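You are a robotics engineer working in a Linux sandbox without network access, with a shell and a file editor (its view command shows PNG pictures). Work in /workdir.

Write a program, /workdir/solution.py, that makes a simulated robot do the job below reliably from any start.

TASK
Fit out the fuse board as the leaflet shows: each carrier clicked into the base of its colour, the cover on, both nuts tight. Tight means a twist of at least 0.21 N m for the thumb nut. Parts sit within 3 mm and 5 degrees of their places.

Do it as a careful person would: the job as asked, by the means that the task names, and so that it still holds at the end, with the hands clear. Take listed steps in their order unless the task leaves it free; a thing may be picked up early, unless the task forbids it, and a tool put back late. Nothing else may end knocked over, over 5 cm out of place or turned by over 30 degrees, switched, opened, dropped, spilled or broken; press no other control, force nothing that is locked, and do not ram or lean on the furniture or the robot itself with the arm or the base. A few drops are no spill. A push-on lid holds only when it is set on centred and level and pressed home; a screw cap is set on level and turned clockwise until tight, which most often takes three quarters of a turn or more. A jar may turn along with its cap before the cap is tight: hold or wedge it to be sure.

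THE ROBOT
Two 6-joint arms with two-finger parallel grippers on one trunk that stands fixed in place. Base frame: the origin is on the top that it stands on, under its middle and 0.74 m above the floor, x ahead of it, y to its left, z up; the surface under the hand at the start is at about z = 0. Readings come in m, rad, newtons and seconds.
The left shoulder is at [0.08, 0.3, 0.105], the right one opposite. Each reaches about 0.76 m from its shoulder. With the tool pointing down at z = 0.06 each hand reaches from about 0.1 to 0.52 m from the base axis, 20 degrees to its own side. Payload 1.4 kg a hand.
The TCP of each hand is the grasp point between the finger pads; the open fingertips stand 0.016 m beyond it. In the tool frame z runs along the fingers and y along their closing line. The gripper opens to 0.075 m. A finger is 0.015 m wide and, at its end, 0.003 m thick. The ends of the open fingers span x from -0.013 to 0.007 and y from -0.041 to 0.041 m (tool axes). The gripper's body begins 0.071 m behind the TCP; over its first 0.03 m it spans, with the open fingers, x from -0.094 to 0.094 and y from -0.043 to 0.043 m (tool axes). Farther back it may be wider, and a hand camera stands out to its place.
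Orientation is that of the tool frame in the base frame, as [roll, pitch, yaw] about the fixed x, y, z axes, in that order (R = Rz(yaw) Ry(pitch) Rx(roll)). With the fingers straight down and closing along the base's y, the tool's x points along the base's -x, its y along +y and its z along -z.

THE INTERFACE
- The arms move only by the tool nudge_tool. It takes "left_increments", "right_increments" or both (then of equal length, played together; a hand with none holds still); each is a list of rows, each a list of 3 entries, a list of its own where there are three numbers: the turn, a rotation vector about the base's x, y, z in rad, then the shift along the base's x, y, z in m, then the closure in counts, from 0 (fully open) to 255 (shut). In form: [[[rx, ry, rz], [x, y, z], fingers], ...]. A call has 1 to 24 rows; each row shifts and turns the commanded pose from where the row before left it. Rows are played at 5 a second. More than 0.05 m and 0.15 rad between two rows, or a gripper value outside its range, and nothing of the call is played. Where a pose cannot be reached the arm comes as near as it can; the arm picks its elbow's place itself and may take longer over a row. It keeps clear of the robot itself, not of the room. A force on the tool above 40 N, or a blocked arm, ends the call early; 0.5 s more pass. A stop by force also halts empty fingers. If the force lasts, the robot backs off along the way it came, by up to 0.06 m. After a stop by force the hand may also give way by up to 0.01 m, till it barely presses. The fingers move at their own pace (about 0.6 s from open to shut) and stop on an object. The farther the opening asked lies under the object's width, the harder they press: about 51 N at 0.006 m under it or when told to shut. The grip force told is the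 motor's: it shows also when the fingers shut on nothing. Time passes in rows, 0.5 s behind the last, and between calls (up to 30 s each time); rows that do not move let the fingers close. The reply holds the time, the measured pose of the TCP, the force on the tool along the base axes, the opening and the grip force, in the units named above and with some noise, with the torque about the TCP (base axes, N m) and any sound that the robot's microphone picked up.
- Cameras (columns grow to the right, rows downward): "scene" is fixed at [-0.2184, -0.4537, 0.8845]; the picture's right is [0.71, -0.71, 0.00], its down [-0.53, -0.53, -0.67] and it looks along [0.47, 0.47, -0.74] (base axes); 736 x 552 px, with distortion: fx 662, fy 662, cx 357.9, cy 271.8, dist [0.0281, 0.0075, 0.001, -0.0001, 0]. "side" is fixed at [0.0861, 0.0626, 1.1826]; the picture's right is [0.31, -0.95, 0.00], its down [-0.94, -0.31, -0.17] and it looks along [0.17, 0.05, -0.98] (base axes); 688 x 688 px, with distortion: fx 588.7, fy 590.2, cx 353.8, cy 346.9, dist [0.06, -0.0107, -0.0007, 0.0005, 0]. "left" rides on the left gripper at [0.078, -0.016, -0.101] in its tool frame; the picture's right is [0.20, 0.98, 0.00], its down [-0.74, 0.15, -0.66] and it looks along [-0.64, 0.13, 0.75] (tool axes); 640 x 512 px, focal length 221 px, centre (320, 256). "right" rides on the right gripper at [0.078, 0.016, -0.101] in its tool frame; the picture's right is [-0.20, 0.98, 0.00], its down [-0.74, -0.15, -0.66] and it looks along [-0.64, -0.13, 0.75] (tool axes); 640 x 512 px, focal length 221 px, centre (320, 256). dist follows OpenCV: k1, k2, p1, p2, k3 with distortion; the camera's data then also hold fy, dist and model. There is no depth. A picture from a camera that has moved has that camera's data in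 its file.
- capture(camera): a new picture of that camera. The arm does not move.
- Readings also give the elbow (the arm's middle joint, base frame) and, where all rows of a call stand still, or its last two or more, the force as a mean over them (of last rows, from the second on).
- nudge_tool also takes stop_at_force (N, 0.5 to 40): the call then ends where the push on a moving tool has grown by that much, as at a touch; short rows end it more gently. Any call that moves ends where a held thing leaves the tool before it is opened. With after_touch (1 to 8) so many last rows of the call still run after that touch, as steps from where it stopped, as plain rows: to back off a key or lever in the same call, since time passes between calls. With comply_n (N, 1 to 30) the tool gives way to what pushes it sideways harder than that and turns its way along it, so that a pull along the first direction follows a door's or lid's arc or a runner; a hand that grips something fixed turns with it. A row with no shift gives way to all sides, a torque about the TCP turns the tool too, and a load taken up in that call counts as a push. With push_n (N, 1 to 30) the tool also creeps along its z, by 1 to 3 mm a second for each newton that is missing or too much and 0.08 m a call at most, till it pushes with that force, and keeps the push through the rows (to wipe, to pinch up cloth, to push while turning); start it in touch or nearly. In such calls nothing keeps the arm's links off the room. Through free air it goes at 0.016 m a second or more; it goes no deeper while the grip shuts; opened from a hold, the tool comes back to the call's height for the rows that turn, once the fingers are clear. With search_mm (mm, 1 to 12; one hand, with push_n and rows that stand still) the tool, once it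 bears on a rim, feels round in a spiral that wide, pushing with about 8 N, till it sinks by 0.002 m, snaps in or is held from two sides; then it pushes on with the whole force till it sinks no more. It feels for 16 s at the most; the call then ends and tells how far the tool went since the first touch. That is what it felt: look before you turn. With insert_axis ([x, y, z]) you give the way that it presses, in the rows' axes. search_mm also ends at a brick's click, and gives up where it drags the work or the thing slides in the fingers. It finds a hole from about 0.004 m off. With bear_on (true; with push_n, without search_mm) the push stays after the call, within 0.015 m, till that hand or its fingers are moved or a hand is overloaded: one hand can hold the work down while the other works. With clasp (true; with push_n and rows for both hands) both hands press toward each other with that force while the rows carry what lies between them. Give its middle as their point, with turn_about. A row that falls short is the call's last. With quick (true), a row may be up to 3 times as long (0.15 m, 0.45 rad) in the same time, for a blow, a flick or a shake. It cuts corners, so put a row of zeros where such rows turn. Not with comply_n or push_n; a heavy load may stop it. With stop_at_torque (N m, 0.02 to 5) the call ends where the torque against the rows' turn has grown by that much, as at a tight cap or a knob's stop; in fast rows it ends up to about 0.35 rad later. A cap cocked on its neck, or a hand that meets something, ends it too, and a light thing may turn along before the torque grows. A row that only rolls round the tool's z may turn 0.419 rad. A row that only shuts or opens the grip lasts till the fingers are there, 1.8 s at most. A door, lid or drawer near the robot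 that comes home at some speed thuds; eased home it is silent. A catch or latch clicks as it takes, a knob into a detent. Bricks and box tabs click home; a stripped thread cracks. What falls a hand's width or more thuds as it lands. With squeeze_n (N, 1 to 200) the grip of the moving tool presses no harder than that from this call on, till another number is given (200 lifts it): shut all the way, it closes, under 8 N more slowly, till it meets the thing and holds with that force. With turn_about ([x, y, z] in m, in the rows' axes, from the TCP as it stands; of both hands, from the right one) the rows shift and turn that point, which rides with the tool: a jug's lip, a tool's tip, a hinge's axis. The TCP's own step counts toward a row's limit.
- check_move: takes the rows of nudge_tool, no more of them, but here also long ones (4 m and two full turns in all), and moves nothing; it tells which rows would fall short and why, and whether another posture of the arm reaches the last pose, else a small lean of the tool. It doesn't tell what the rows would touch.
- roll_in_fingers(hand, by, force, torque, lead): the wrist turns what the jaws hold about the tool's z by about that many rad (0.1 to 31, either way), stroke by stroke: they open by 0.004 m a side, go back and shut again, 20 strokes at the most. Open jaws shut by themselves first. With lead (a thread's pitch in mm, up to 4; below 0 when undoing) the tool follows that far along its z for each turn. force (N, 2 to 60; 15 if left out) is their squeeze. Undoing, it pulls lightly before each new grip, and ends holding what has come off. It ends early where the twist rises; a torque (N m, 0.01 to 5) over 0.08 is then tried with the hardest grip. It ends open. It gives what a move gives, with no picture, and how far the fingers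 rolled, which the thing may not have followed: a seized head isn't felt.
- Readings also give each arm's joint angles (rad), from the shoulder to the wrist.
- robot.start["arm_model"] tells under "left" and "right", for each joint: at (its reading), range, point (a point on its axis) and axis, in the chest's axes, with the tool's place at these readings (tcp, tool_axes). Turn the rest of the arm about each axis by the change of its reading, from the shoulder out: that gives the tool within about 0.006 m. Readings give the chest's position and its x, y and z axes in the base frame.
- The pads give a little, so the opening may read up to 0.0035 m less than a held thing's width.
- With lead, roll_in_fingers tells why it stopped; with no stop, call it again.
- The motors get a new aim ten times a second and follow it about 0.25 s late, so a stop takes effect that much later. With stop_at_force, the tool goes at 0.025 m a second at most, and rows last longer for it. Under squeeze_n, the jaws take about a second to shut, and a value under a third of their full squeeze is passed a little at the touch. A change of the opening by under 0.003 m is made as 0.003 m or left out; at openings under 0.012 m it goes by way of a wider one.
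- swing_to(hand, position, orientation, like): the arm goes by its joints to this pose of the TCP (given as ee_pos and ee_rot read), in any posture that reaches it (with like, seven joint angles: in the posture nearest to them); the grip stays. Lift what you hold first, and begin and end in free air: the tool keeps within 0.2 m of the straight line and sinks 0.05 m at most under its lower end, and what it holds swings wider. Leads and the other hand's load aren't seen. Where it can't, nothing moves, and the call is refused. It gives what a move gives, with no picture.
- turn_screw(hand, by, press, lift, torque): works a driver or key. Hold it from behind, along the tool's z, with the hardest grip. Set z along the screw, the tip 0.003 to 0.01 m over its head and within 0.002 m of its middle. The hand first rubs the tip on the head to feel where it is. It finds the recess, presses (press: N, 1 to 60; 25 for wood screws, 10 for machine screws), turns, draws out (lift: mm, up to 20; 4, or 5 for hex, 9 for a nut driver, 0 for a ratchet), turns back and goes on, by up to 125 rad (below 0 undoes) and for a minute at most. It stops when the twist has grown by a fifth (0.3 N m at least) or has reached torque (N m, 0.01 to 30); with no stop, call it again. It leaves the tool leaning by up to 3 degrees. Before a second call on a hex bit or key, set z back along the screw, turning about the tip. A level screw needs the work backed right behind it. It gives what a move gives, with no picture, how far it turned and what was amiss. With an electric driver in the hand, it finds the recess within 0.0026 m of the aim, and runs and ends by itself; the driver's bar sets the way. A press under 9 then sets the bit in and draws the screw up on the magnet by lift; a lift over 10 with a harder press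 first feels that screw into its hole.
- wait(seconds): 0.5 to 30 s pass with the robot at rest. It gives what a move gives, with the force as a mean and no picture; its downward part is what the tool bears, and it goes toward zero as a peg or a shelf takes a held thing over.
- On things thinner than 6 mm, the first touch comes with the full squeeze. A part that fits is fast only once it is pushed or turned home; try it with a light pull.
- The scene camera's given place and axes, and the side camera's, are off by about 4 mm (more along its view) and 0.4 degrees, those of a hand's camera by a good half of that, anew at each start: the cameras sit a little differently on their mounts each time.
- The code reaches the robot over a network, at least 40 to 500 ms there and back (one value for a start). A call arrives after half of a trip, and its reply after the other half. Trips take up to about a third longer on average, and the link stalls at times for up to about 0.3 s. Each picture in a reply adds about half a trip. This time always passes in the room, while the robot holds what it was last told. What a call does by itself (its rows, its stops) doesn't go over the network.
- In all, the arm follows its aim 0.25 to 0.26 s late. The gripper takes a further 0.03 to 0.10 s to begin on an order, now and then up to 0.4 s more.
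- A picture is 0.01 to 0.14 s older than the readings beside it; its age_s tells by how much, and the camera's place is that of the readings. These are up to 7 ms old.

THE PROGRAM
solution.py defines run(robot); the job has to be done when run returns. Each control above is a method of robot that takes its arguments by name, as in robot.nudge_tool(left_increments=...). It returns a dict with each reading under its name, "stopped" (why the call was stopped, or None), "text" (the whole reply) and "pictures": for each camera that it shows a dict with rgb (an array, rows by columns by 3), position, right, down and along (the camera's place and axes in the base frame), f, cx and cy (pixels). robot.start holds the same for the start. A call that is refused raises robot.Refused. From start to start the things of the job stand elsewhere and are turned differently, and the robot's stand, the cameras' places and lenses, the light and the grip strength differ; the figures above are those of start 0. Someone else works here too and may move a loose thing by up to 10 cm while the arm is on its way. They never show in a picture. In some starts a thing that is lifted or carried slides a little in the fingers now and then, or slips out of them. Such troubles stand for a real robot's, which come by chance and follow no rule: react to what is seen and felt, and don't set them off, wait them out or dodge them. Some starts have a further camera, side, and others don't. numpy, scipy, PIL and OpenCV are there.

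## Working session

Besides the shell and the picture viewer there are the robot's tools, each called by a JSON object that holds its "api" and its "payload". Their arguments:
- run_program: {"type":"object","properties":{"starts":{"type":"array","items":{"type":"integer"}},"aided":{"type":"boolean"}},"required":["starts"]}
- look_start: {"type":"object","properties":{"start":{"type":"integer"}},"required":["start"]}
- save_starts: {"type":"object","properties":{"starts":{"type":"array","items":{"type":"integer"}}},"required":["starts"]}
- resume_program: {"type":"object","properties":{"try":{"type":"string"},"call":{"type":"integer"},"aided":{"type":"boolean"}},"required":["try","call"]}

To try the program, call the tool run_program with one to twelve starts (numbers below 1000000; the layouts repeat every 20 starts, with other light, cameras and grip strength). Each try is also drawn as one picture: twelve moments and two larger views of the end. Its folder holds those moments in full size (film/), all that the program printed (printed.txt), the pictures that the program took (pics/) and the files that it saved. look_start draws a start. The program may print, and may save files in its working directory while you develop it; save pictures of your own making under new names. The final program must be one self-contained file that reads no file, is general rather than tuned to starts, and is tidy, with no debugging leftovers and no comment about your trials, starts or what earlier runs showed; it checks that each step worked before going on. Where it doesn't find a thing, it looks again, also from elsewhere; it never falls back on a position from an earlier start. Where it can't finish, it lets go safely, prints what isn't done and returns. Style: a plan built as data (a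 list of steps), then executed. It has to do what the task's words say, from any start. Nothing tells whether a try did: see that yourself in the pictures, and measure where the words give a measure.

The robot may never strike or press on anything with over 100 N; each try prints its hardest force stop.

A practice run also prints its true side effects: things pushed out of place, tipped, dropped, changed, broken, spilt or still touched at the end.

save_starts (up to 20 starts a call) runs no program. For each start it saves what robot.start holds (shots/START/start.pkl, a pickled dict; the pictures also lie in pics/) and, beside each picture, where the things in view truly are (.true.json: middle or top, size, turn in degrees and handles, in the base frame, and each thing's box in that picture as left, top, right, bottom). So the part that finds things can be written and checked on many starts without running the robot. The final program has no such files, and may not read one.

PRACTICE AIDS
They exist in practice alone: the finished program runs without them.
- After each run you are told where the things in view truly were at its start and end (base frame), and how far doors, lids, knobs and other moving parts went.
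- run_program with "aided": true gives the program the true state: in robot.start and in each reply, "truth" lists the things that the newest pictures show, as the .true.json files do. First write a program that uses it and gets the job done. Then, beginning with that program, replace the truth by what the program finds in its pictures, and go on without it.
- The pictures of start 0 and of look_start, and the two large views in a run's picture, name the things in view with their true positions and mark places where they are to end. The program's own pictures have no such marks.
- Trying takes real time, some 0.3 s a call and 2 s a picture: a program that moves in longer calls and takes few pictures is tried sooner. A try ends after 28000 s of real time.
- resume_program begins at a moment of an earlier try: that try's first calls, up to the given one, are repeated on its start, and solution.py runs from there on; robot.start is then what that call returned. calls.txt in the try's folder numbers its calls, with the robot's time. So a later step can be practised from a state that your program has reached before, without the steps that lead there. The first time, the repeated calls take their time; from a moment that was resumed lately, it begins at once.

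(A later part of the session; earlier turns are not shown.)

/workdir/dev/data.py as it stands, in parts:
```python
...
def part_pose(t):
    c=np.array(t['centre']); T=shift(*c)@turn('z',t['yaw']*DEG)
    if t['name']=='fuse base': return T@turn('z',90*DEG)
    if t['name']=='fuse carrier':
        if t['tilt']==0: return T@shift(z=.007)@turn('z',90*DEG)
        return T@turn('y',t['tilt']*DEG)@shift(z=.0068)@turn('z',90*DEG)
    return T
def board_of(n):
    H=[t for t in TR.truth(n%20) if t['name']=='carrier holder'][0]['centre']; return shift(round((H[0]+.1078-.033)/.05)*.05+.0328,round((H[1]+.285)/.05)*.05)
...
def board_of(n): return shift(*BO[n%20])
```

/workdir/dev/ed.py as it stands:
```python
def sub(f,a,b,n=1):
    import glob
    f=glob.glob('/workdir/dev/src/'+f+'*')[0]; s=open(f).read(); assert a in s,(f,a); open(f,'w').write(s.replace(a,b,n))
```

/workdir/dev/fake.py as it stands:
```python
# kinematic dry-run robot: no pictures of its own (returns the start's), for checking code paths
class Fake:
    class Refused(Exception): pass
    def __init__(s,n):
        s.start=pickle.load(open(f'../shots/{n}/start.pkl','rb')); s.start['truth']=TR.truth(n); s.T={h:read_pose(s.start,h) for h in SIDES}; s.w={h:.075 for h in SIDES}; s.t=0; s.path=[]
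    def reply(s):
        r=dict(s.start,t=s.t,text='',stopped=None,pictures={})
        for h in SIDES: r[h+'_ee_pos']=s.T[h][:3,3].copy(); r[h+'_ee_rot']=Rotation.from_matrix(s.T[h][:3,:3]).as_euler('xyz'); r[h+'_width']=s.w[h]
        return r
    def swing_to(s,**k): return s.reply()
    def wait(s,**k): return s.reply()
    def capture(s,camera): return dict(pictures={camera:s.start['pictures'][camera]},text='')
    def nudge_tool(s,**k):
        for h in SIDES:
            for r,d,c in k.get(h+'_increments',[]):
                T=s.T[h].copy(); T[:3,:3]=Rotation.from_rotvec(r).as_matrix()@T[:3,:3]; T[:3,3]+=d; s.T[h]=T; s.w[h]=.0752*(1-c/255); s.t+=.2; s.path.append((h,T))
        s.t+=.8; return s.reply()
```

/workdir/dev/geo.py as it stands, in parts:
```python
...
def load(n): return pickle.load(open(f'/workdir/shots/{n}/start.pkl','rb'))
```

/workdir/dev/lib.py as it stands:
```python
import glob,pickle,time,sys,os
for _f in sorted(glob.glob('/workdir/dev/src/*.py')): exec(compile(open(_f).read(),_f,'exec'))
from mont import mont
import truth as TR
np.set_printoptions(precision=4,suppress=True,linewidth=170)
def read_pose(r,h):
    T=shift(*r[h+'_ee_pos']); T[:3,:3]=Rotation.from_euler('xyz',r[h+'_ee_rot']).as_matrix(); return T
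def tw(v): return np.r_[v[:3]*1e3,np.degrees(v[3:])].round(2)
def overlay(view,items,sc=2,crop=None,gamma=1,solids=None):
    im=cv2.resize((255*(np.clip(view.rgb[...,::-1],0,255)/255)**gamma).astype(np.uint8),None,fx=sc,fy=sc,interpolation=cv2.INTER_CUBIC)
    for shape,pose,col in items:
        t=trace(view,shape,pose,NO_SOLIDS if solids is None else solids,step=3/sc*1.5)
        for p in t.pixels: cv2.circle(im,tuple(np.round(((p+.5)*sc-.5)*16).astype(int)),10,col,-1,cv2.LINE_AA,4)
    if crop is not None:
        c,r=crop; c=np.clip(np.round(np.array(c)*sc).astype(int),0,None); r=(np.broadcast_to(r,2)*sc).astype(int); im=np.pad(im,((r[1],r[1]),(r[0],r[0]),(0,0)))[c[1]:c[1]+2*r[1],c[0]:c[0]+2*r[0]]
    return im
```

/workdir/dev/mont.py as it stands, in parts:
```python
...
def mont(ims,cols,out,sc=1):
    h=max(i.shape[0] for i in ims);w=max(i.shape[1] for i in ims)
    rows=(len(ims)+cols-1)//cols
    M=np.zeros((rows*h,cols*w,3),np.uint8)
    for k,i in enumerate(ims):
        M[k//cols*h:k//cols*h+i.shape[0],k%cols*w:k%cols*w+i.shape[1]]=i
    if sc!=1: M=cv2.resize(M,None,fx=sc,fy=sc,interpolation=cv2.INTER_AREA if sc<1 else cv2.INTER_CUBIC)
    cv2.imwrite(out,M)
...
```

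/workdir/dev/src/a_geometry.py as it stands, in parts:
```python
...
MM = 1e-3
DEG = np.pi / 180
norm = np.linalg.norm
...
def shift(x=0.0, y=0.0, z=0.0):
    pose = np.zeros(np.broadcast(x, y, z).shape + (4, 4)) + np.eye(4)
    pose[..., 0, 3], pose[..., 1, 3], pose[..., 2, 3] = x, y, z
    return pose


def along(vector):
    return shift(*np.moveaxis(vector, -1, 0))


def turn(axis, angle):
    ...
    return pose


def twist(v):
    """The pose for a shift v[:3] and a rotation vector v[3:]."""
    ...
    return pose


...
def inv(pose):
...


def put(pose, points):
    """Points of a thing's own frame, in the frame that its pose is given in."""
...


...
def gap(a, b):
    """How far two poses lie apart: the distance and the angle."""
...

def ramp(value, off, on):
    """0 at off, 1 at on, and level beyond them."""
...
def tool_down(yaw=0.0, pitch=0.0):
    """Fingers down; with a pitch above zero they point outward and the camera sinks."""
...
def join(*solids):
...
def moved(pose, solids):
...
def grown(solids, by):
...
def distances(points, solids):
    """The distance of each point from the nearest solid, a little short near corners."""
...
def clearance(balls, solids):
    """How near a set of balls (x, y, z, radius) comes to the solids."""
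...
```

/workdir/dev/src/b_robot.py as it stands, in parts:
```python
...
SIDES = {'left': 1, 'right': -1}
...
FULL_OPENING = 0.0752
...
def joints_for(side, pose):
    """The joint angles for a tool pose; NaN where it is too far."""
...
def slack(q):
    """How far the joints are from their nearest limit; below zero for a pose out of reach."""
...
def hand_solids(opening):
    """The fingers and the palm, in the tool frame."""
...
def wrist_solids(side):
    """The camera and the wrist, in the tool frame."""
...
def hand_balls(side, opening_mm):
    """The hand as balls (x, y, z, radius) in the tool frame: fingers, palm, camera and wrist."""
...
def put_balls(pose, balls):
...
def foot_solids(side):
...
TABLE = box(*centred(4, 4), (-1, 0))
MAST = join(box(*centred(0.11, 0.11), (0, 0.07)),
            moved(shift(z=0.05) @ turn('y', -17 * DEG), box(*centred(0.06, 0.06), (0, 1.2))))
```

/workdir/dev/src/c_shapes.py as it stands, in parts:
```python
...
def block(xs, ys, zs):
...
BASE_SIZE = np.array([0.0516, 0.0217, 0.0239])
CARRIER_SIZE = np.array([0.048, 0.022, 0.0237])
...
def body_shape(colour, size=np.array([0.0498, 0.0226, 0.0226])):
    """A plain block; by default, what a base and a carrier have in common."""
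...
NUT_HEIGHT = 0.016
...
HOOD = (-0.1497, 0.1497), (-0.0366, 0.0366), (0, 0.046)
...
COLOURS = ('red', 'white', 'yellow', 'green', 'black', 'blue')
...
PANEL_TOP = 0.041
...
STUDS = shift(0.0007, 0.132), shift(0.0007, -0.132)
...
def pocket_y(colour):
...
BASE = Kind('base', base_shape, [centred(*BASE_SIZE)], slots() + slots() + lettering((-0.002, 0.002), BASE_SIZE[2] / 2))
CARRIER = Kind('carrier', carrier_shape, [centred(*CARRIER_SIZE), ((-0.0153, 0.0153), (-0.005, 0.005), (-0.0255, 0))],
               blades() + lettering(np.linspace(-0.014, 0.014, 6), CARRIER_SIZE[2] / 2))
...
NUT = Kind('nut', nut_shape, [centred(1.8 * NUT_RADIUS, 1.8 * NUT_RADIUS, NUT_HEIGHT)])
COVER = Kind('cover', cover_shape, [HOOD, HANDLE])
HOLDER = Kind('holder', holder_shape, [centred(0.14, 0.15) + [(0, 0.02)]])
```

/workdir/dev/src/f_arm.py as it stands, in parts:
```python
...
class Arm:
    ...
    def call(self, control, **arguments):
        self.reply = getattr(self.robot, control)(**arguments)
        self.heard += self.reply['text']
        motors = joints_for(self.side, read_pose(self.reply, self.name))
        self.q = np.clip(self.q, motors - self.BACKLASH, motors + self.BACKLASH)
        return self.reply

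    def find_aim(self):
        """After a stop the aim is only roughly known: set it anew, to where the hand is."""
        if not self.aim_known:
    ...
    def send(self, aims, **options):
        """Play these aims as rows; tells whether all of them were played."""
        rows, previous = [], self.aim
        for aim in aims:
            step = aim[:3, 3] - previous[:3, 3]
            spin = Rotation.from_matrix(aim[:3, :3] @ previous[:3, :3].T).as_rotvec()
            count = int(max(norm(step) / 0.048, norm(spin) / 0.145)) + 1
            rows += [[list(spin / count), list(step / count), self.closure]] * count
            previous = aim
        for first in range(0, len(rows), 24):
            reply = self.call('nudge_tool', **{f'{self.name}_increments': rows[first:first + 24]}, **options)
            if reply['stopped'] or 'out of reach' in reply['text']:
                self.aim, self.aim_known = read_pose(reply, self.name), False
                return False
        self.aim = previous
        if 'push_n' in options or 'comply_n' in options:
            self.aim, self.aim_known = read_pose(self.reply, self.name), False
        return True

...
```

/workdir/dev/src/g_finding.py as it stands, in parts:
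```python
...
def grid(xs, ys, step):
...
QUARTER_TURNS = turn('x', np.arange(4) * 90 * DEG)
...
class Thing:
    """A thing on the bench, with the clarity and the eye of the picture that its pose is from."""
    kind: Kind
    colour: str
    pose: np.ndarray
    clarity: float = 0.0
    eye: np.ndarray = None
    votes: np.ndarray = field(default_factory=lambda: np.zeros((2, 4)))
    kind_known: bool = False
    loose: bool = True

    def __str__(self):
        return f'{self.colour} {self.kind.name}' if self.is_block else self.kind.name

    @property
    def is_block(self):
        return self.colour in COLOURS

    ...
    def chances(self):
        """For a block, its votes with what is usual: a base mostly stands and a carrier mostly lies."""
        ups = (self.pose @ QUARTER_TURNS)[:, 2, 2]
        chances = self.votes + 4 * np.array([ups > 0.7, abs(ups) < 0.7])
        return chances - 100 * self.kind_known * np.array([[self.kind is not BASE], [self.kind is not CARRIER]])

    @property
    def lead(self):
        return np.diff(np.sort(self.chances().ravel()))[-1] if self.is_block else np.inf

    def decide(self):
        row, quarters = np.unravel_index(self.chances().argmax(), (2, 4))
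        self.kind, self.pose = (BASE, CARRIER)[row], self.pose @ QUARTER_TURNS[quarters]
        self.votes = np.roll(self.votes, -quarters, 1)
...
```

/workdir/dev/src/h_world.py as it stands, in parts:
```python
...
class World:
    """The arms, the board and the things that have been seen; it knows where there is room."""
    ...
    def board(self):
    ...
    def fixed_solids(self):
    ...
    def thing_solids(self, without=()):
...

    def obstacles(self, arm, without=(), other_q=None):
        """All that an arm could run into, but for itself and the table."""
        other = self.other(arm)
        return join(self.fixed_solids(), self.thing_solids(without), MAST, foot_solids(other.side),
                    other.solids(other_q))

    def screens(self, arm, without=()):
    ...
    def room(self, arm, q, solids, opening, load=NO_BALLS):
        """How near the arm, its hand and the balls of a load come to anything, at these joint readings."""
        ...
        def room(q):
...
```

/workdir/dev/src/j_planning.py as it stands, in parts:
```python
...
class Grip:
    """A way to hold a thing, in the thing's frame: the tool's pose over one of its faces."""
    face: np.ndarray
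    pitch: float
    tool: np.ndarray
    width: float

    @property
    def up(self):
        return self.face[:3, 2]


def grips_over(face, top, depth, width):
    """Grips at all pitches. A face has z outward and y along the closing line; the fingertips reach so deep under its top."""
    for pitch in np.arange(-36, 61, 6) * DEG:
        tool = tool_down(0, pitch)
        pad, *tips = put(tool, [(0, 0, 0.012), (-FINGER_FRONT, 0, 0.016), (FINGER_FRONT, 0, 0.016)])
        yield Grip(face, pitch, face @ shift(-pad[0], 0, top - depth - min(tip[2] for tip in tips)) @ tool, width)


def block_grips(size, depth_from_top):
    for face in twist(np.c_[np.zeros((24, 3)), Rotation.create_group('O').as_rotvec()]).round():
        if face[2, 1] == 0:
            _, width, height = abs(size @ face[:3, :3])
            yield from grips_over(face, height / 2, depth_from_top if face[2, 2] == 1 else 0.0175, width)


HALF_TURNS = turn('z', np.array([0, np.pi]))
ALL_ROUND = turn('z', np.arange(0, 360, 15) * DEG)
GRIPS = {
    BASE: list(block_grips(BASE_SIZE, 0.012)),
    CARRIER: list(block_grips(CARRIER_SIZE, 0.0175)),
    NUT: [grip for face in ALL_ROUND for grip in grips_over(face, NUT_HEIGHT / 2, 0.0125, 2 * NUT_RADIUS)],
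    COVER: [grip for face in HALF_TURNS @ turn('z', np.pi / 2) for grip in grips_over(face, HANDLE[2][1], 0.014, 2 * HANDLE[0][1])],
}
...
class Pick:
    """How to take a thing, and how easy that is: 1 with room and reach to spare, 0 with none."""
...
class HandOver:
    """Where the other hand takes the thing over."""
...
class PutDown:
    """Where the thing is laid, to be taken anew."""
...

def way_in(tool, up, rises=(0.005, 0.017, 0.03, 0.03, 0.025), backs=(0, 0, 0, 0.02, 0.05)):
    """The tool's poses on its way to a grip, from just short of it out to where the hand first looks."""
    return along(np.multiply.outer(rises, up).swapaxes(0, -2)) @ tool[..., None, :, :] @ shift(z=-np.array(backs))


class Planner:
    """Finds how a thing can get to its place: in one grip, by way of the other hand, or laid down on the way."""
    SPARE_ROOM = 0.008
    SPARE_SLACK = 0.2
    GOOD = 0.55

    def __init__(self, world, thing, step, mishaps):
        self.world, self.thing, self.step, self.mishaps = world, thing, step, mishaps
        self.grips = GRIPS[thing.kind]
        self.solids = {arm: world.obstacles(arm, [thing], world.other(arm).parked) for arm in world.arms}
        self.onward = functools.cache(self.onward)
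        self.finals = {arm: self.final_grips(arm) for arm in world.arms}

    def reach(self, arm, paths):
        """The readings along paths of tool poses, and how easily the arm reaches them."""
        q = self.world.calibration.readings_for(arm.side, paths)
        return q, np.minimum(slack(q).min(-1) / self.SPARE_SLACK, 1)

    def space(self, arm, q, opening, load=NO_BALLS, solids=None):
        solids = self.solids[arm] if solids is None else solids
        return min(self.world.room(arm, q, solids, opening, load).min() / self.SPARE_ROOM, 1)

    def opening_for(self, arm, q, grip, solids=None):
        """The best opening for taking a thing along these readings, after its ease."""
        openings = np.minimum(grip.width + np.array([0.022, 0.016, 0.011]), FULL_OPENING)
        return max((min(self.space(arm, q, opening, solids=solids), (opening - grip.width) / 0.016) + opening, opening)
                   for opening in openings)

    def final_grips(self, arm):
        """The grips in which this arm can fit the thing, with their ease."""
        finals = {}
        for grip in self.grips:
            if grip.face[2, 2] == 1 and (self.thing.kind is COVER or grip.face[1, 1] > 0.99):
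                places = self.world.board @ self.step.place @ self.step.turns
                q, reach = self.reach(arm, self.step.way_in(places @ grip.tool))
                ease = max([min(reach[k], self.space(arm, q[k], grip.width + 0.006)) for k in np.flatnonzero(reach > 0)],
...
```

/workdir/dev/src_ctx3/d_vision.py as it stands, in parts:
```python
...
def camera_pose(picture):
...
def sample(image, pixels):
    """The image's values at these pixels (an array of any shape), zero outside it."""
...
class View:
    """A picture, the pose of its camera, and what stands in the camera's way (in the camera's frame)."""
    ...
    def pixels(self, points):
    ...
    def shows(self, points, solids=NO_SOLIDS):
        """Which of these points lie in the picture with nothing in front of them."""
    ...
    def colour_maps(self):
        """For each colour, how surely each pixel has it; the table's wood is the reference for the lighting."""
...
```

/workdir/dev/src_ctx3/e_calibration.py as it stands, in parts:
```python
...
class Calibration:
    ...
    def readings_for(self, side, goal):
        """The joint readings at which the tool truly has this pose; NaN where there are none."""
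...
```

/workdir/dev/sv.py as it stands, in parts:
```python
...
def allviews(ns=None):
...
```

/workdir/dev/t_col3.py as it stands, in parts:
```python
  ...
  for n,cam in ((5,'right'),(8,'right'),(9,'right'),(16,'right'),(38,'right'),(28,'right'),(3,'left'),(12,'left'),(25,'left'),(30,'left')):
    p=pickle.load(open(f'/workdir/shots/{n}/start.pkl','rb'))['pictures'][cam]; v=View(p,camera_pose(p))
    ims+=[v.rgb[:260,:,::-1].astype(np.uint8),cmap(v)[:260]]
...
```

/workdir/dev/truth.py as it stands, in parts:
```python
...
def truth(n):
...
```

```bash
cd /workdir/dev && python - <<'E'
from ed import sub
sub('h_','''    def obstacles(self, arm, without=(), other_q=None):
        """All that an arm could run into, but for itself and the table."""
        other = self.other(arm)
        return join(self.fixed_solids(), self.thing_solids(without), MAST, foot_solids(other.side),
                    other.solids(other_q))
''','''    def scenery(self, arm, without=()):
        """All that an arm could run into, but for the arms, its own load and the table."""
        return join(self.fixed_solids(), self.thing_solids([arm.load, *without]), MAST, foot_solids(-arm.side))

    def obstacles(self, arm, without=(), other_q=None):
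        return join(self.scenery(arm, without), self.other(arm).solids(other_q))
''')
sub('f_',"""        self.q = np.clip(self.q, motors - self.BACKLASH, motors + self.BACKLASH)
        return self.reply
""","""        self.q = np.clip(self.q, motors - self.BACKLASH, motors + self.BACKLASH)
        if self.load:
            self.load.pose = self.pose @ self.hold
        return self.reply
""")
sub('f_','''        """Play these aims as rows; tells whether all of them were played."""''','''        """Play these aims as rows; tells whether all of them were played."""''')
sub('g_',"""    kind_known: bool = False
""","""    taken_for: Kind = None
""")
sub('g_',"""        chances = self.votes + 4 * np.array([ups > 0.7, abs(ups) < 0.7])
        return chances - 100 * self.kind_known * np.array([[self.kind is not BASE], [self.kind is not CARRIER]])

    @property
    def lead(self):
        return np.diff(np.sort(self.chances().ravel()))[-1] if self.is_block else np.inf

    def decide(self):
        row, quarters = np.unravel_index(self.chances().argmax(), (2, 4))
""","""        return self.votes + 4 * np.array([ups > 0.7, abs(ups) < 0.7])

    def lead_as(self, kind):
        as_base, as_carrier = self.chances().max(1)
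        return (as_base - as_carrier) * {BASE: 1, CARRIER: -1}.get(kind, 0)

    @property
    def lead(self):
        return np.diff(np.sort(self.chances().ravel()))[-1] if self.is_block else np.inf

    def decide(self):
        chances = self.chances() + 1000 * np.array([[self.taken_for is BASE], [self.taken_for is CARRIER]])
        row, quarters = np.unravel_index(chances.argmax(), (2, 4))
""")
s=open('src/j_planning.py').read()
s=s[:s.index('def way_in')]+'''def way_in(tool, up, rises=(0.005, 0.017, 0.03, 0.03, 0.025), backs=(0, 0, 0, 0.02, 0.05)):
    """The tool's poses on its way to a grip, from just short of it out to where the hand first looks."""
    lifts = along(np.array(rises)[:, None] * np.array(up)[..., None, :])
    return lifts @ tool[..., None, :, :] @ shift(z=-np.array(backs))


def way_down(tool, height):
    """The tool's poses on the way down to where it sets a thing, from just short of that up to this height."""
    return way_in(tool, (0, 0, 1), np.linspace(0.005, height, 3), (0, 0, 0))


def first(offer):
    return offer[0]


class Planner:
    """Finds how a thing can get to its place: in one grip, by way of the other hand, or laid down on the way."""
    SPARE_ROOM = 0.008
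    SPARE_SLACK = 0.2
    GOOD = 0.5
    LEAST = 0.1

    def __init__(self, world, thing, step=None, mishaps=()):
        self.world, self.thing, self.step, self.mishaps = world, thing, step, mishaps
        self.grips = GRIPS[thing.kind]
        self.solids = {arm: world.obstacles(arm, [thing], world.other(arm).parked) for arm in world.arms}
        for name in ('final_ease', 'onward', 'ease_from_spot'):
            setattr(self, name, functools.cache(getattr(self, name)))

    def reach(self, arm, paths):
        """The readings along paths of tool poses, and how easily the arm reaches them."""
        q = self.world.calibration.readings_for(arm.side, paths)
        return q, np.minimum(slack(q).min(-1) / self.SPARE_SLACK, 1)

    def space(self, arm, q, opening, solids=None):
        solids = self.solids[arm] if solids is None else solids
        return min(self.world.room(arm, q, solids, opening).min() / self.SPARE_ROOM, 1)

    def opening_for(self, arm, q, grip):
        """The ease of taking a thing along these readings, and the opening that is best for it."""
        best = -np.inf, None
        for opening in np.minimum(grip.width + np.array([0.022, 0.016, 0.011]), FULL_OPENING):
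            ease = min((opening - grip.width) / 0.018, 1)
            if ease > best[0]:
                best = max(best, (min(ease, self.space(arm, q, opening)), opening), key=first)
        return best

    def fitting_eases(self, arm, tool, width):
        """For each of the ways round that the thing may sit, how easily an arm fits it with its tool so on it."""
        q, reach = self.reach(arm, way_down(self.step.places(self.world) @ tool, self.step.hover))
        eases = np.array([min(ease, self.space(arm, path, width + 0.006)) if ease > 0 else 0 for path, ease in zip(q, reach)])
        return np.min([np.roll(eases, k) for k in range(-self.step.sweep, self.step.sweep + 1)], 0)

    def final_ease(self, arm, pitch):
        """How easily an arm fits the thing, held at this pitch; it sees best at a moderate one."""
        grip = next(grip for grip in self.grips if grip.final and grip.pitch == pitch)
        return self.fitting_eases(arm, grip.tool, grip.width).max() * (1 - 0.5 * abs(pitch - 20 * DEG))

    def onward(self, arm, grip):
        """How easily the thing gets to its place from this grip, and the hand-over that it takes for that."""
        best = self.final_ease(arm, grip.pitch) if grip.final else 0, None
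        if grip.passes_on:
            taker = self.world.other(arm)
            finals = [(self.final_ease(taker, final.pitch), final) for final in self.grips if final.final]
            for ease, final in sorted(finals, key=first, reverse=True)[:8]:
                if ease > best[0] + 0.1:
                    meeting_ease, hand_over = self.meeting(arm, grip, taker, final)
                    best = max(best, (0.95 * min(ease, meeting_ease), hand_over), key=first)
        return best

    def meeting(self, giver, given, taker, taken):
        """The best place in the air for one hand to take the thing from the other."""
        opening, coming = taken.width + 0.022, way_in(taken.tool, taken.up)
        leaving = given.tool @ shift(z=-np.array([0, 0.015, 0.03, 0.05]))
        apart = min(clearance(put_balls(poses, hand_balls(arm.side, round(width / MM))),
                              moved(tool, join(hand_solids(other_width), wrist_solids(-arm.side)))).min()
                    for arm, poses, width, tool, other_width in ((taker, coming, opening, given.tool, given.width),
                                                                 (giver, leaving, given.width, taken.tool, taken.width)))
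        best, random, count = (0, None), np.random.default_rng(0), 3000
        if apart < 0.003:
            return best
        spots = along(random.uniform((0.2, -0.15, 0.07), (0.42, 0.15, 0.25), (count, 3)))
        yaw, pitch, roll = random.uniform((-40, -30, -60), (130, 80, 60), (count, 3)).T * DEG
        poses = spots @ tool_down(-taker.side * yaw, pitch) @ turn('x', roll) @ inv(taken.tool)
        slacks = np.minimum(slack(joints_for(giver.side, poses @ given.tool)), slack(joints_for(taker.side, poses @ taken.tool)))
        for pose in poses[np.argsort(poses[:, 2, 3] - np.minimum(slacks, 0.35))[:16]]:
            (giving, reach), (taking, reach_too) = self.reach(giver, pose @ leaving), self.reach(taker, pose @ coming)
            ease = min(reach, reach_too, apart / self.SPARE_ROOM)
            for arm, q, other, other_q in ((giver, giving, taker, taking[0]), (taker, taking, giver, giving[0])):
                if ease > best[0] + 0.05:
                    solids = join(self.world.scenery(arm, [self.thing]), other.solids(other_q)[:3], TABLE)
                    ease = min(ease, self.space(arm, q, opening, grown(solids, 0.02)))
            if ease > best[0] + 0.05:
                best = ease, HandOver(pose, Pick(ease, taker, taken, opening))
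        return best

    def best_pick(self, pose, onward):
        """The easiest way to take the thing from this pose and to go on with it."""
        grips, offers = [grip for grip in self.grips if pose[2, :3] @ grip.up > 0.6], []
        paths = pose @ way_in(np.array([grip.tool for grip in grips]), [grip.up for grip in grips])
        for arm in self.world.arms:
            for grip, path, q, reach in zip(grips, paths, *self.reach(arm, paths)):
                tried = sum(who is arm and np.less(gap(tool, path[0]), (0.04, 0.25)).all() for who, tool in self.mishaps)
                offers.append((reach, 0.5 ** tried * (1 - 0.2 * abs(grip.pitch - 15 * DEG)), arm, grip, q))
        best = Pick(0)
        for reach, liking, arm, grip, q in sorted(offers, key=lambda offer: -offer[0] * offer[1]):
            needed = (best.ease + 0.04) / liking
            if reach > needed and (onward != self.onward or grip.final or grip.passes_on):
                space, opening = self.opening_for(arm, q, grip)
                if space > needed:
                    rest, then = onward(arm, grip)
                    if rest > needed:
                        best = Pick(liking * min(reach, space, rest), arm, grip, opening, then)
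        return best

    @functools.cached_property
    def spots(self):
        """Free places on the bench where the thing could lie, and a bound on how easy it is to go on from each."""
        thing, world, count = self.thing, self.world, 1200
        rests = QUARTER_TURNS[thing.kind is CARRIER:] if thing.is_block else np.eye(4)[None]
        rests = shift(z=-put(rests, thing.kind.points)[..., 2].min(1)) @ rests
        x, y, yaw = world.random.uniform((0.12, -0.45, -np.pi), (0.42, 0.45, np.pi), (count, 3)).T
        poses = shift(x, y) @ turn('z', yaw) @ rests[np.arange(count) % len(rests)]
        solids = join(world.scenery(world.arms[0], [thing]), foot_solids(1))
        free = distances(put(poses, thing.kind.points[::4]), solids).min(1)
        poses, bound = poses[free > 0.015], ramp(free, 0, 0.04)[free > 0.015]
        if self.step:
            reach = np.zeros(len(poses))
            for arm, grip in itertools.product(world.arms, self.grips[::2]):
                if grip.final and self.onward(arm, grip)[0] > self.LEAST or grip.passes_on and abs(grip.pitch) < 0.3 and any(
                        self.final_ease(world.other(arm), other.pitch) > self.LEAST for other in self.grips if other.final):
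                    slacks = slack(joints_for(arm.side, poses @ along(0.03 * grip.up) @ grip.tool)) / 0.3
                    reach = np.maximum(reach, np.minimum(slacks, 1 if grip.final else 0.8) * (poses[:, 2, :3] @ grip.up > 0.6))
            bound = np.minimum(bound, reach)
        return poses, bound * (1 - 0.5 * norm(poses[:, :2, 3] - (0.28, world.board[1, 3] / 2), axis=1))

    def ease_from_spot(self, k):
        return self.best_pick(self.spots[0][k], self.onward).ease if self.step else 1

    def laying(self, arm, tool, width):
        """The best place for an arm to lay the thing down, with its tool so on it."""
        (poses, bound), best = self.spots, (0, None)
        q, reach = self.reach(arm, way_down(poses @ tool, 0.04))
        bound = np.minimum(bound, reach) * ((poses @ tool)[:, 2, 2] < -0.45)
        for k in np.argsort(-bound)[:12]:
            if bound[k] > best[0] + 0.15:
                ease = min(bound[k], self.space(arm, q[k], width + 0.012))
                if ease > best[0] + 0.15:
                    best = max(best, (min(ease, self.ease_from_spot(k)), PutDown(poses[k])), key=first)
        return best

    def pick(self):
        """The best way for the thing; with no step, the best way to lay it elsewhere."""
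        best = self.best_pick(self.thing.pose, self.onward) if self.step else Pick(0)
        if best.ease < self.GOOD:
            other = self.best_pick(self.thing.pose, lambda arm, grip: self.laying(arm, grip.tool, grip.width))
            if other.ease > best.ease + 0.2 or best.ease < self.LEAST:
                return other
        return best
'''
s=s.replace('''    @property
    def up(self):
        return self.face[:3, 2]
''','''    final: bool
    passes_on: bool

    @property
    def up(self):
        return self.face[:3, 2]
''').replace("    width: float\n\n    final","    width: float\n    final")
s=s.replace('''    """A way to hold a thing, in the thing's frame: the tool's pose over one of its faces."""''','''    """A way to hold a thing, in the thing's frame: the tool's pose over one of its faces.

    In a final grip the thing can be fitted; one that passes on leaves room for the other hand's final grip.
    """''')
s=s.replace("def grips_over(face, top, depth, width):","def grips_over(face, top, depth, width, final=True, passes_on=False):")
s=s.replace("""        yield Grip(face, pitch, face @ shift(-pad[0], 0, top - depth - min(tip[2] for tip in tips)) @ tool, width)
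""","""        tool = face @ shift(-pad[0], 0, top - depth - min(tip[2] for tip in tips)) @ tool
        yield Grip(face, pitch, tool, width, final, passes_on)
""")
s=s.replace("""            yield from grips_over(face, height / 2, depth_from_top if face[2, 2] == 1 else 0.0175, width)
""","""            from_top, by_ends = face[2, 2] == 1, face[0, 1] != 0
            yield from grips_over(face, height / 2, depth_from_top if from_top else 0.0175, width,
                                  from_top and not by_ends, by_ends and not from_top)
""")
open('src/j_planning.py','w').write(s)
E
cat > src/m_plan.py <<'E'


# ---------------------------------------------------------------------------- the plan

@dataclass(eq=False)
class Step:
    """A thing and its place on the board: the ways round that it may sit, and how high it hovers there first."""
    name: str
    kind: Kind
    colour: str
    place: np.ndarray
    hover: float
    turns: np.ndarray = field(default_factory=lambda: HALF_TURNS)
    sweep: int = 0

    def places(self, world):
        return world.board @ self.place @ self.turns


BASE_Z = 0.044
CARRIER_Z = BASE_Z + (BASE_SIZE[2] + CARRIER_SIZE[2]) / 2
NUT_Z = PANEL_TOP + HOOD[2][1] + NUT_HEIGHT / 2

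PLAN = [
    *[Step(f'the {colour} base', BASE, colour, shift(0, pocket_y(colour), BASE_Z), 0.035) for colour in COLOURS],
    *[Step(f'the {colour} carrier', CARRIER, colour, shift(0, pocket_y(colour), CARRIER_Z), 0.045) for colour in COLOURS],
    Step('the cover', COVER, 'cream', shift(STUDS[0][0, 3], 0, PANEL_TOP) @ turn('z', np.pi / 2), 0.078),
    *[Step(f'the {side} nut', NUT, 'brass', stud @ shift(z=NUT_Z), 0.035, ALL_ROUND, 2) for side, stud in zip(SIDES, STUDS)],
]
E
cat > t_p.py <<'E'
exec(open('data.py').read()); exec(open('fake.py').read())
def truth_world(n):
    W=World(Fake(n)); W.calibration.board_guess=board_of(n)
    for a in W.arms: a.q=a.parked
    T=TR.truth(n); cols=json.load(open('cols.json'))[str(n)]
    for t,c in zip(T,cols):
        k={'base':BASE,'carrier':CARRIER,'nut':NUT,'cover':COVER,'holder':HOLDER}[t['name'].split()[-1]]
        P=part_pose(t) if k in(BASE,CARRIER,NUT) else shift(*t['centre'][:2])@turn('z',t['yaw']*DEG)
        W.things.append(Thing(k,{NUT:'brass',COVER:'cream',HOLDER:'dark'}.get(k,c),P,1.,np.ones(3)))
    return W
import json
def dsc(p): return '%s%s%d:%.2f'%(p.arm.name[0],'s' if p.grip.final else 'e' if p.grip.width>.04 else 'x',round(p.grip.pitch/DEG),p.ease) if p.arm else 'NONE'
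if sys.argv[0]=='t_p.py':
  for n in map(int,sys.argv[1:]):
    W=truth_world(n); out=[]; t0=time.time()
    for st in PLAN:
        c=[t for t in W.things if t.loose and t.kind is st.kind and t.colour==st.colour]
        if not c: out.append('??'); continue
        t=c[0]; s=''
        for k in range(3):
            p=Planner(W,t,st).pick(); s+=dsc(p)
            if isinstance(p.then,HandOver): s+='>'+dsc(p.then.pick)+'@%d'%(p.then.pose[2,3]*100)
            if not isinstance(p.then,PutDown): break
            t.pose=p.then.pose; s+='_'
        if not p.arm: s+=str(t.pose[:2,3].round(2))
        out.append(s); t.pose=st.places(W)[0]; t.loose=False
    print(n,'%.0fs'%(time.time()-t0),' '.join(out),flush=True)
E
python - <<'E'
exec(open('/workdir/dev/data.py').read())
import json
out={}
for n in range(20):
    st=pickle.load(open(f'/workdir/shots/{n}/start.pkl','rb')); T=TR.truth(n); sc=np.zeros((len(T),6))
    for cam,p in st['pictures'].items():
        v=View(p,camera_pose(p)); ts=json.load(open(f'/workdir/shots/{n}/pics/000_{cam}.true.json'))['things']
        for i,t in enumerate(T):
            if t['name'] in('fuse base','fuse carrier') and any(u['centre']==t['centre'] for u in ts):
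                px=v.pixels(put(part_pose(t),body_shape('red').coloured))
                sc[i]+=[sample(v.colour_maps[c],px).mean()*(.4 if c in('black','white') else 1) for c in COLOURS]
    from scipy.optimize import linear_sum_assignment as lsa
    cols=[None]*len(T)
    for nm in('fuse base','fuse carrier'):
        idx=[i for i,t in enumerate(T) if t['name']==nm]; r,c=lsa(-sc[idx])
        for a,b in zip(r,c): cols[idx[a]]=COLOURS[b]
    out[n]=cols; print(n,len(T),end='; ')
json.dump(out,open('/workdir/dev/cols.json','w'))
E
OMP_NUM_THREADS=1 python t_p.py 0
```

```text
0 16; 1 16; 2 16; 3 16; 4 16; 5 16; 6 16; 7 16; 8 16; 9 16; 10 16; 11 16; 12 16; 13 16; 14 16; 15 16; 16 16; 17 16; 18 16; 19 16; 0 14s ls42:0.55 ls18:0.97 ls18:0.97 ls24:0.93 ls24:0.93 ls12:0.55_ls42:0.55 re30:0.73>ls42:0.81@8 re12:0.92>ls18:1.00@7 re18:0.91>ls24:1.00@6 re18:0.91>ls24:1.00@6 re12:0.86>ls30:0.97@7 le18:0.70>rs24:1.00@6 ls30:0.82 rs6:0.94_ls18:0.97 ls42:0.73
```

```bash
cd /workdir/dev && cat > t_v.py <<'E'
exec(open('t_p.py').read())
W=truth_world(0); 
for st in PLAN[0],PLAN[6]:
  t=[t for t in W.things if t.kind is st.kind and t.colour==st.colour][0]; P=Planner(W,t,st); a=W.arms[0]
  for g in P.grips:
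    if g.final and g.face[1,1]>0 and g.pitch>=0:
        q,r=P.reach(a,way_down(st.places(W)@g.tool,st.hover)); k=r.argmax()
        print(round(g.pitch/DEG),r[k].round(2),(W.room(a,q[k],P.solids[a],g.width+.006)*1e3).round(1),end=' | ')
  print()
E
OMP_NUM_THREADS=1 python t_v.py; (OMP_NUM_THREADS=1 python t_p.py 1 2 3 4 5 6 7 8 9 10 > a.txt 2>&1 & OMP_NUM_THREADS=1 python t_p.py 11 12 13 14 15 16 17 18 19 > b.txt 2>&1; wait); cat a.txt b.txt | sed 's/:0\./:/g; s/:1.00/:99/g'
```

```text
0 -3.5 [2.4 4.  9. ] | 6 0.23 [1.9 4.8 8.9] | 12 1.0 [2.7 5.2 9.8] | 18 1.0 [2.4 6.2 9.8] | 24 1.0 [2.4 6.2 9.8] | 30 1.0 [2.4 6.2 9.5] | 36 1.0 [2.7 6.2 9.5] | 42 1.0 [6.  6.2 9.8] | 48 1.0 [5.8 6.2 9.8] | 54 1.0 [6.2 9.5 9.8] | 60 1.0 [ 6.6  9.5 10.1] | 
0 -3.5 [ 6.2  9.8 14. ] | 6 -3.59 [ 6.2  9.8 14. ] | 12 0.64 [ 6.2  9.8 14. ] | 18 1.0 [ 6.2  9.8 14. ] | 24 1.0 [ 6.2  9.8 14. ] | 30 1.0 [ 6.2  9.8 14. ] | 36 1.0 [ 6.2  9.8 14. ] | 42 1.0 [ 8.7 10.4 14. ] | 48 1.0 [ 8.8 10.9 13.7] | 54 1.0 [ 9.5 10.9 14. ] | 60 1.0 [ 9.5 10.9 14. ] | 
1 16s ls18:55_ls42:55 ls18:97 ls18:97 ls18:97 rs30:86 rs42:55 re12:72>ls18:99@7 re18:77>ls18:97@13 re-12:55>ls18:99@8 re18:91>ls24:99@6 re18:91>ls24:99@6 re36:62_le12:66>rs30:97@12 ls30:85 rs12:96_ls18:97 rs30:86
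2 16s ls42:55 ls18:97 rs18:97 rs18:97 ls36:60 ls48:49 re30:73>ls42:81@8 re24:89>ls24:99@8 re24:86>ls24:99@8 le18:92>rs18:99@7 re-30:18>ls60:54@11 re12:71_le12:72>rs18:85@12 rs48:67 ls30:86 rs18:97
3 13s rs42:55 rs18:97 rs18:97 ls30:92_rs18:97 rs18:97 ls12:55_rs42:55 re30:73>ls42:81@6 re6:79>ls36:94@7 re12:79_le12:86>rs24:91@12 re12:78_le18:92>rs18:99@6 re12:78_le18:92>rs18:99@6 rs18:75 rs54:61 ls48:67 rs0:92_rs18:97
4 14s ls48:49 ls18:97 ls18:97 ls18:97 ls18:97 ls42:51 re12:72>ls18:99@7 re0:88>ls18:99@7 re6:78>ls18:99@7 re6:90>ls18:99@7 le12:86>rs24:91@12 le12:72>rs18:85@12 ls30:85 ls18:97 rs18:97
5 8s ls42:55 ls18:97 ls18:97 ls18:96 ls12:93_rs18:97 ls42:55 re12:72>ls18:99@7 re12:92>ls18:99@7 re24:89>ls24:99@8 le18:91>rs18:97@10 le18:92>rs18:99@7 le12:72>rs18:85@12 ls36:80 ls30:84 rs18:97
6 20s ls42:55 ls36:79 ls36:63 ls12:92_rs24:93 rs24:93 rs42:55 re0:69_re0:73>ls42:94@11 re30:77>ls36:99@6 re30:62>ls42:81@6 re12:79_le12:86>rs30:97@6 le24:89>rs24:99@6 NONE[ 0.55 -0.25] ls0:60_rs42:73 rs30:82_ls30:86 rs24:93
7 20s ls42:55 ls36:79 le18:67_rs30:86 rs24:93 ls54:60 ls12:55_rs42:55 re30:73>ls42:81@6 re6:79>ls36:94@7 re30:14>ls42:81@6 rs30:86 re0:75_le18:91>rs24:99@6 re36:65_le12:70>rs24:99@6 ls54:61 rs12:86_ls30:86 rs24:93
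8 18s ls42:55 ls6:92_ls18:97 ls18:92 le12:92_ls24:93 ls30:86 ls12:55_ls42:55 re12:72>ls18:91@6 re18:91>ls24:99@6 re-12:77>ls24:99@12 re-24:64_re18:74>ls30:79@7 re12:84>ls30:97@7 re18:63>ls36:68@6 ls36:80 rs12:92_ls24:93 rs36:80
9 7s ls42:55 ls24:93 ls24:93 ls30:86 ls36:79 ls42:55 re12:70>ls24:99@7 re12:91>ls24:99@7 re36:80>ls30:99@6 re30:77>ls36:99@6 le0:70>rs36:99@12 NONE[ 0.5  -0.49] ls42:73 rs12:92_ls24:93 rs30:86
10 14s ls42:55 ls24:93 ls30:86 rs30:86 ls12:92_rs24:93 rs42:55 re18:70>ls24:93@13 re36:50_re12:86>ls30:97@7 re6:79>ls36:94@7 re6:63>ls42:71@11 le12:86>rs30:97@6 le42:64>rs24:99@11 ls18:66_ls48:67 rs42:41_ls30:86 rs30:86
11 35s le18:55_ls42:55 ls24:93 ls30:86 rs36:79 ls42:73 ls12:55_rs42:55 re12:70>ls24:99@7 re6:84>ls30:99@7 re24:76_re6:79>ls36:94@7 le30:77>rs36:99@6 le18:80>rs30:85@6 le18:70>rs24:99@6 ls18:66_ls48:67 rs12:86_ls30:86 rs30:86
12 12s ls12:55_ls42:55 ls18:97 ls18:92 ls24:93 ls30:86 ls42:55 re12:72>ls18:99@7 le12:76_re18:87>ls24:93@13 re12:91>ls24:99@7 re12:86>ls30:97@7 re18:80>ls30:85@6 re12:63>ls36:73@7 ls36:80 ls24:93 rs36:80
13 8s ls42:55 le12:96_rs18:97 ls42:73 ls24:86_rs18:97 rs18:97 ls24:54_rs42:55 re30:73>ls42:81@6 re6:73>ls36:94@7 re6:61>ls42:66@12 re12:78_le12:92>rs18:99@9 NONE[ 0.55 -0.33] re12:71_le12:72>rs18:85@12 rs48:67 rs36:80 rs18:97
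14 16s ls12:55_ls42:55 ls24:93 ls24:93 ls30:86 le48:50_ls36:79 rs42:55 re18:70>ls24:88@9 re18:90>ls24:95@6 re18:80>ls30:85@6 re6:79>ls36:94@7 le30:77>rs36:99@6 re0:46>ls48:69@11 ls42:73 rs12:92_ls24:93 rs30:86
15 19s rs42:55 rs18:97 rs18:97 rs18:97 rs18:97 ls12:55_rs42:55 re30:67_le12:70>rs24:99@6 re12:77_le30:87>rs24:99@8 re12:79_le12:89>rs18:94@6 re36:73_le12:89>rs18:94@6 le42:74>rs36:99@12 re6:69_le18:72>rs18:85@12 rs30:85 rs30:86 rs24:93
16 18s ls42:55 ls36:79 ls36:63 rs24:93 rs24:93 rs42:55 re0:73>ls42:94@11 re6:79>ls36:94@7 re12:77_le30:77>rs36:99@6 re36:04_le18:80>rs30:85@6 re12:79_le12:91>rs24:99@6 re12:70_le18:70>rs24:99@6 rs48:67 rs12:86_ls30:86 rs24:93
17 13s ls42:55 rs24:93 ls18:93_rs18:97 ls12:93_rs18:97 rs18:97 rs42:55 re-6:66>ls48:75@7 re12:76_le6:83>rs24:99@9 re12:77_le18:91>rs24:99@6 re12:77_le0:78>rs24:91@12 le12:92>rs18:99@9 re24:69_le12:72>rs18:93@6 ls0:47_rs30:85 rs36:80 rs24:93
18 18s ls42:55 ls24:93 ls30:86 rs30:86 ls42:73 rs42:55 re12:65>ls24:69@6 re18:80>ls30:85@6 re6:79>ls36:94@7 re6:63>ls42:71@11 re12:78_le12:86>rs30:97@9 le12:70>rs24:99@6 ls48:67 rs12:86_ls30:86 rs30:86
19 17s rs42:55 rs24:93 rs18:84 le30:92_rs18:97 rs18:97 rs42:55 re-6:66>ls48:75@7 re12:71_le-18:72>rs24:91@12 re24:72_le18:91>rs24:99@6 re30:75_le18:91>rs24:99@6 re48:70_le12:92>rs18:99@9 re12:71_le12:72>rs18:93@6 ls12:84_rs30:85 rs36:80 rs24:93
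```

```bash
cd /workdir/dev && python - <<'E'
from ed import sub
s=open('src/j_planning.py').read()
a=s.index('def block_grips'); b=s.index('HALF_TURNS =')
s=s[:a]+'''def block_grips(size, depth_from_top):
    """By the sides, by the ends or, with a finger between a carrier's blades, by the top and the bottom."""
    for face in twist(np.c_[np.zeros((24, 3)), Rotation.create_group('O').as_rotvec()]).round():
        _, width, height = abs(size @ face[:3, :3])
        from_top, (by_ends, by_sides, _) = face[2, 2] == 1, face[:3, 1] != 0
        if by_ends or by_sides:
            yield from grips_over(face, height / 2, depth_from_top if from_top else 0.0175, width,
                                  from_top and by_sides, by_ends and not from_top)
        elif face[1, 2]:
            for depth in (0.014, 0.009):
                yield from (grip for grip in grips_over(face, height / 2, depth, width, False) if grip.pitch >= 0)


'''+s[b:]
s=s.replace("""    width: float
    final""","""    depth: float
    width: float
    final""").replace("Grip(face, pitch, tool, width,","Grip(face, pitch, tool, depth, width,")
s=s.replace("""                offers.append((reach, 0.5 ** tried * (1 - 0.2 * abs(grip.pitch - 15 * DEG)), arm, grip, q))""",
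"""                liking = 0.5 ** tried * (1 - 0.2 * abs(grip.pitch - 15 * DEG)) * ramp(grip.depth, 0.005, 0.012)
                offers.append((reach, liking, arm, grip, q))""")
open('src/j_planning.py','w').write(s)
E
(OMP_NUM_THREADS=1 python t_p.py 2 6 7 14 > a.txt 2>&1 & OMP_NUM_THREADS=1 python t_p.py 9 13 16 10 > b.txt 2>&1; wait); cat a.txt b.txt | sed 's/:0\./:/g; s/:1.00/:99/g' | cut -d' ' -f1,2,9-
```

```text
2 18s re30:73>ls42:81@8 re24:89>ls24:99@8 re24:86>ls24:99@8 le18:92>rs18:99@7 re-30:18>ls60:54@11 re12:71_le12:72>rs18:85@12 rs48:67 ls30:86 rs18:97
6 26s rx12:72_re0:73>ls42:94@11 re30:77>ls36:99@6 re30:62>ls42:81@6 re12:79_le12:86>rs30:97@6 le24:89>rs24:99@6 rx12:70_le18:70>rs24:99@6 ls0:60_rs42:73 rs30:82_ls30:86 rs24:93
7 25s re30:73>ls42:81@6 re6:79>ls36:94@7 rx30:56_le30:77>rs36:99@6 rs30:86 rx12:79_le18:91>rs24:99@6 re36:65_le12:70>rs24:99@6 ls54:61 rs12:86_ls30:86 rs24:93
14 16s re18:70>ls24:88@9 re18:90>ls24:95@6 re18:80>ls30:85@6 re6:79>ls36:94@7 le30:77>rs36:99@6 re0:46>ls48:69@11 ls42:73 rs12:92_ls24:93 rs30:86
9 13s re12:70>ls24:99@7 re12:91>ls24:99@7 re36:80>ls30:99@6 re30:77>ls36:99@6 le0:70>rs36:99@12 rx18:66_le18:66>rs30:85@6 ls42:73 rs12:92_ls24:93 rs30:86
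13 11s re30:73>ls42:81@6 re6:73>ls36:94@7 re6:61>ls42:66@12 re12:78_le12:92>rs18:99@9 NONE[ 0.55 -0.33] re12:71_le12:72>rs18:85@12 rs48:67 rs36:80 rs18:97
16 19s re0:73>ls42:94@11 re6:79>ls36:94@7 re12:77_le30:77>rs36:99@6 rx30:15_le0:78>rs30:99@12 re12:79_le12:91>rs24:99@6 re12:70_le18:70>rs24:99@6 rs48:67 rs12:86_ls30:86 rs24:93
10 18s re18:70>ls24:93@13 rx36:72_re12:86>ls30:97@7 re6:79>ls36:94@7 re6:63>ls42:71@11 le12:86>rs30:97@6 le42:64>rs24:99@11 ls18:66_ls48:67 rs42:41_ls30:86 rs30:86
```

```bash
cd /workdir/dev && cat > t_v.py <<'E'
exec(open('t_p.py').read())
ims=[]
for n,k in ((2,10),(13,10),(16,9)):
  W=truth_world(n)
  for st in PLAN[:k]:
    t=[t for t in W.things if t.loose and t.kind is st.kind and t.colour==st.colour][0]; t.pose=st.places(W)[0]; t.loose=False
  st=PLAN[k]; t=[t for t in W.things if t.loose and t.kind is st.kind and t.colour==st.colour][0]
  c=t.pose[:3,3]; g=grid((c[0]-.15,c[0]+.15),(c[1]-.15,c[1]+.15),.001); n_=int(np.sqrt(len(g))+.5)
  xs,ys=np.meshgrid(c[0]+.15-np.arange(300)*.001,c[1]+.15-np.arange(300)*.001,indexing='ij'); S=W.obstacles(W.arms[0])
  im=np.zeros((300,300,3),np.uint8)
  for z,v in((.008,90),(.018,140),(.035,190),(.08,255)): im[distances(np.stack([xs,ys,xs*0+z],-1),S)<0]=v
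  im[distances(np.stack([xs,ys,xs*0+.011],-1),t.solids)<0]=(0,0,255); ims.append(im); print(n,c.round(3))
mont(ims,3,'o.png')
E
OMP_NUM_THREADS=1 python t_v.py
```

```text
2 [ 0.167 -0.279  0.011]
13 [ 0.545 -0.332  0.011]
16 [ 0.56  -0.279  0.011]
```

View /workdir/dev/o.png

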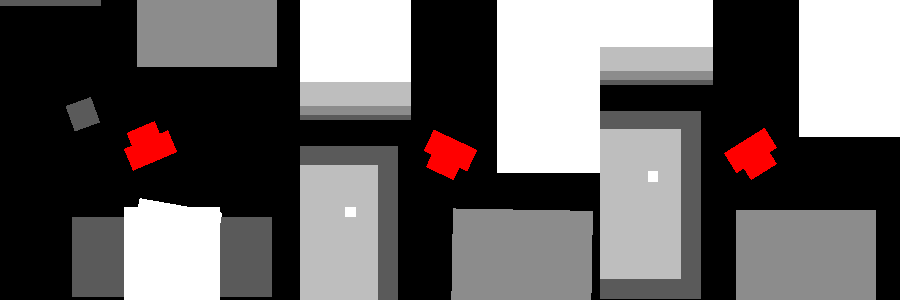

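```bash
cd /workdir/dev && cat > t_v.py <<'E'
exec(open('t_p.py').read())
ims=[]
for n in (113,110,107):
  vs=dict(allviews([n]))[n] if 0 else None
exec(open('sv.py').read())
for n,vs in allviews([113,110,107]):
    B=board_of(n); p=put(B,[.05,-.27,.04]); best=max(vs,key=lambda v:v.shows(p[None]+[[0,0,0],[.05,-.05,.05],[-.05,0,0]]).all()*v.ok/norm(v.pose[:3,3]-p))
    sh=block((0.04,0.3),(-0.63,-0.278),(0,0.092))
    ims.append(overlay(best,[(sh,B,(0,0,255))],sc=2,crop=(best.pixels(p),(90,80))))
mont(ims,3,'o.png')
E
OMP_NUM_THREADS=1 python t_v.py
```

```text
(no output)
```

View /workdir/dev/o.png

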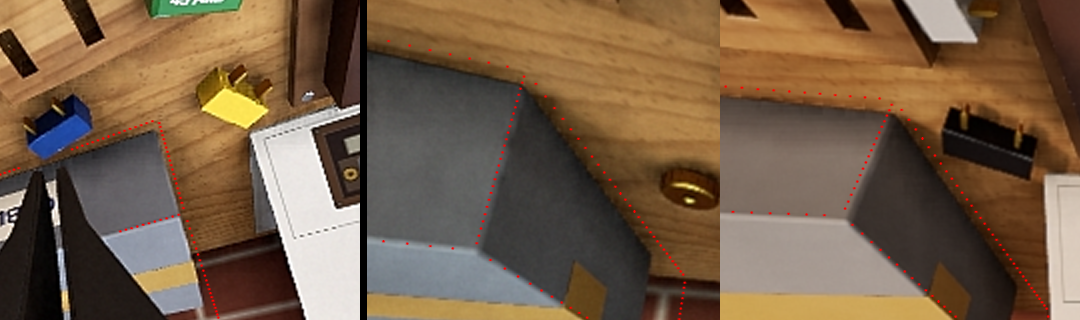

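```bash
cd /workdir/dev && cat > t_v.py <<'E'
exec(open('t_p.py').read())
for n,k in ((2,10),(13,10),(16,9)):
  W=truth_world(n)
  for st in PLAN[:k]:
    t=[t for t in W.things if t.loose and t.kind is st.kind and t.colour==st.colour][0]; t.pose=st.places(W)[0]; t.loose=False
  st=PLAN[k]; t=[t for t in W.things if t.loose and t.kind is st.kind and t.colour==st.colour][0]
  P=Planner(W,t,st); R=[]
  for a in W.arms:
    for g in P.grips:
      if t.pose[2,:3]@g.up>.6:
        q,r=P.reach(a,t.pose@way_in(g.tool,g.up))
        if r>-.5:
            e,o=P.opening_for(a,q,g); R.append((min(e,r),'%s %s p%d d%d reach %.2f op+%d room %s'%(a.name[0],'e' if g.width>.04 else 'x',g.pitch/DEG,g.depth*1e3,r,(o-g.width)*1e3,(W.room(a,q,P.solids[a],o)*1e3).round(0))))
  print(n); [print('  ',r[1]) for r in sorted(R,reverse=True)[:5]]
E
OMP_NUM_THREADS=1 python t_v.py
```

```text
2
   r e p-29 d17 reach 0.22 op+22 room [ 7.  7.  7. 15. 24.]
   r e p-36 d17 reach -0.00 op+22 room [ 3. 12. 12. 19. 28.]
   r e p-24 d17 reach 0.43 op+22 room [-0.  1.  2. 10. 20.]
   r x p0 d9 reach 0.64 op+10 room [-1. -2.  0.  5.  8.]
   r x p6 d9 reach 0.58 op+10 room [-4. -5. -2.  4. 10.]
13
   r x p18 d14 reach -0.02 op+16 room [ 2.  3.  8.  9. 11.]
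   r e p36 d17 reach 1.00 op+10 room [-1. -1.  4. 13. 21.]
   r x p18 d9 reach -0.22 op+10 room [ 4.  6.  9. 13. 12.]
   r x p24 d9 reach 0.33 op+10 room [-2.  3.  4.  9.  8.]
   r x p24 d14 reach 0.47 op+10 room [-2. -2.  4.  6.  7.]
16
   r x p29 d9 reach 1.00 op+22 room [ 2.  3.  6. 11. 23.]
   r x p29 d14 reach 1.00 op+22 room [ 1.  3.  3. 11. 19.]
   r e p36 d17 reach 1.00 op+10 room [ 0.  1.  3.  7. 14.]
   r e p42 d17 reach 1.00 op+10 room [-1. -1.  4.  5. 18.]
   r e p18 d17 reach 1.00 op+10 room [-1. -0.  1.  7. 10.]
```

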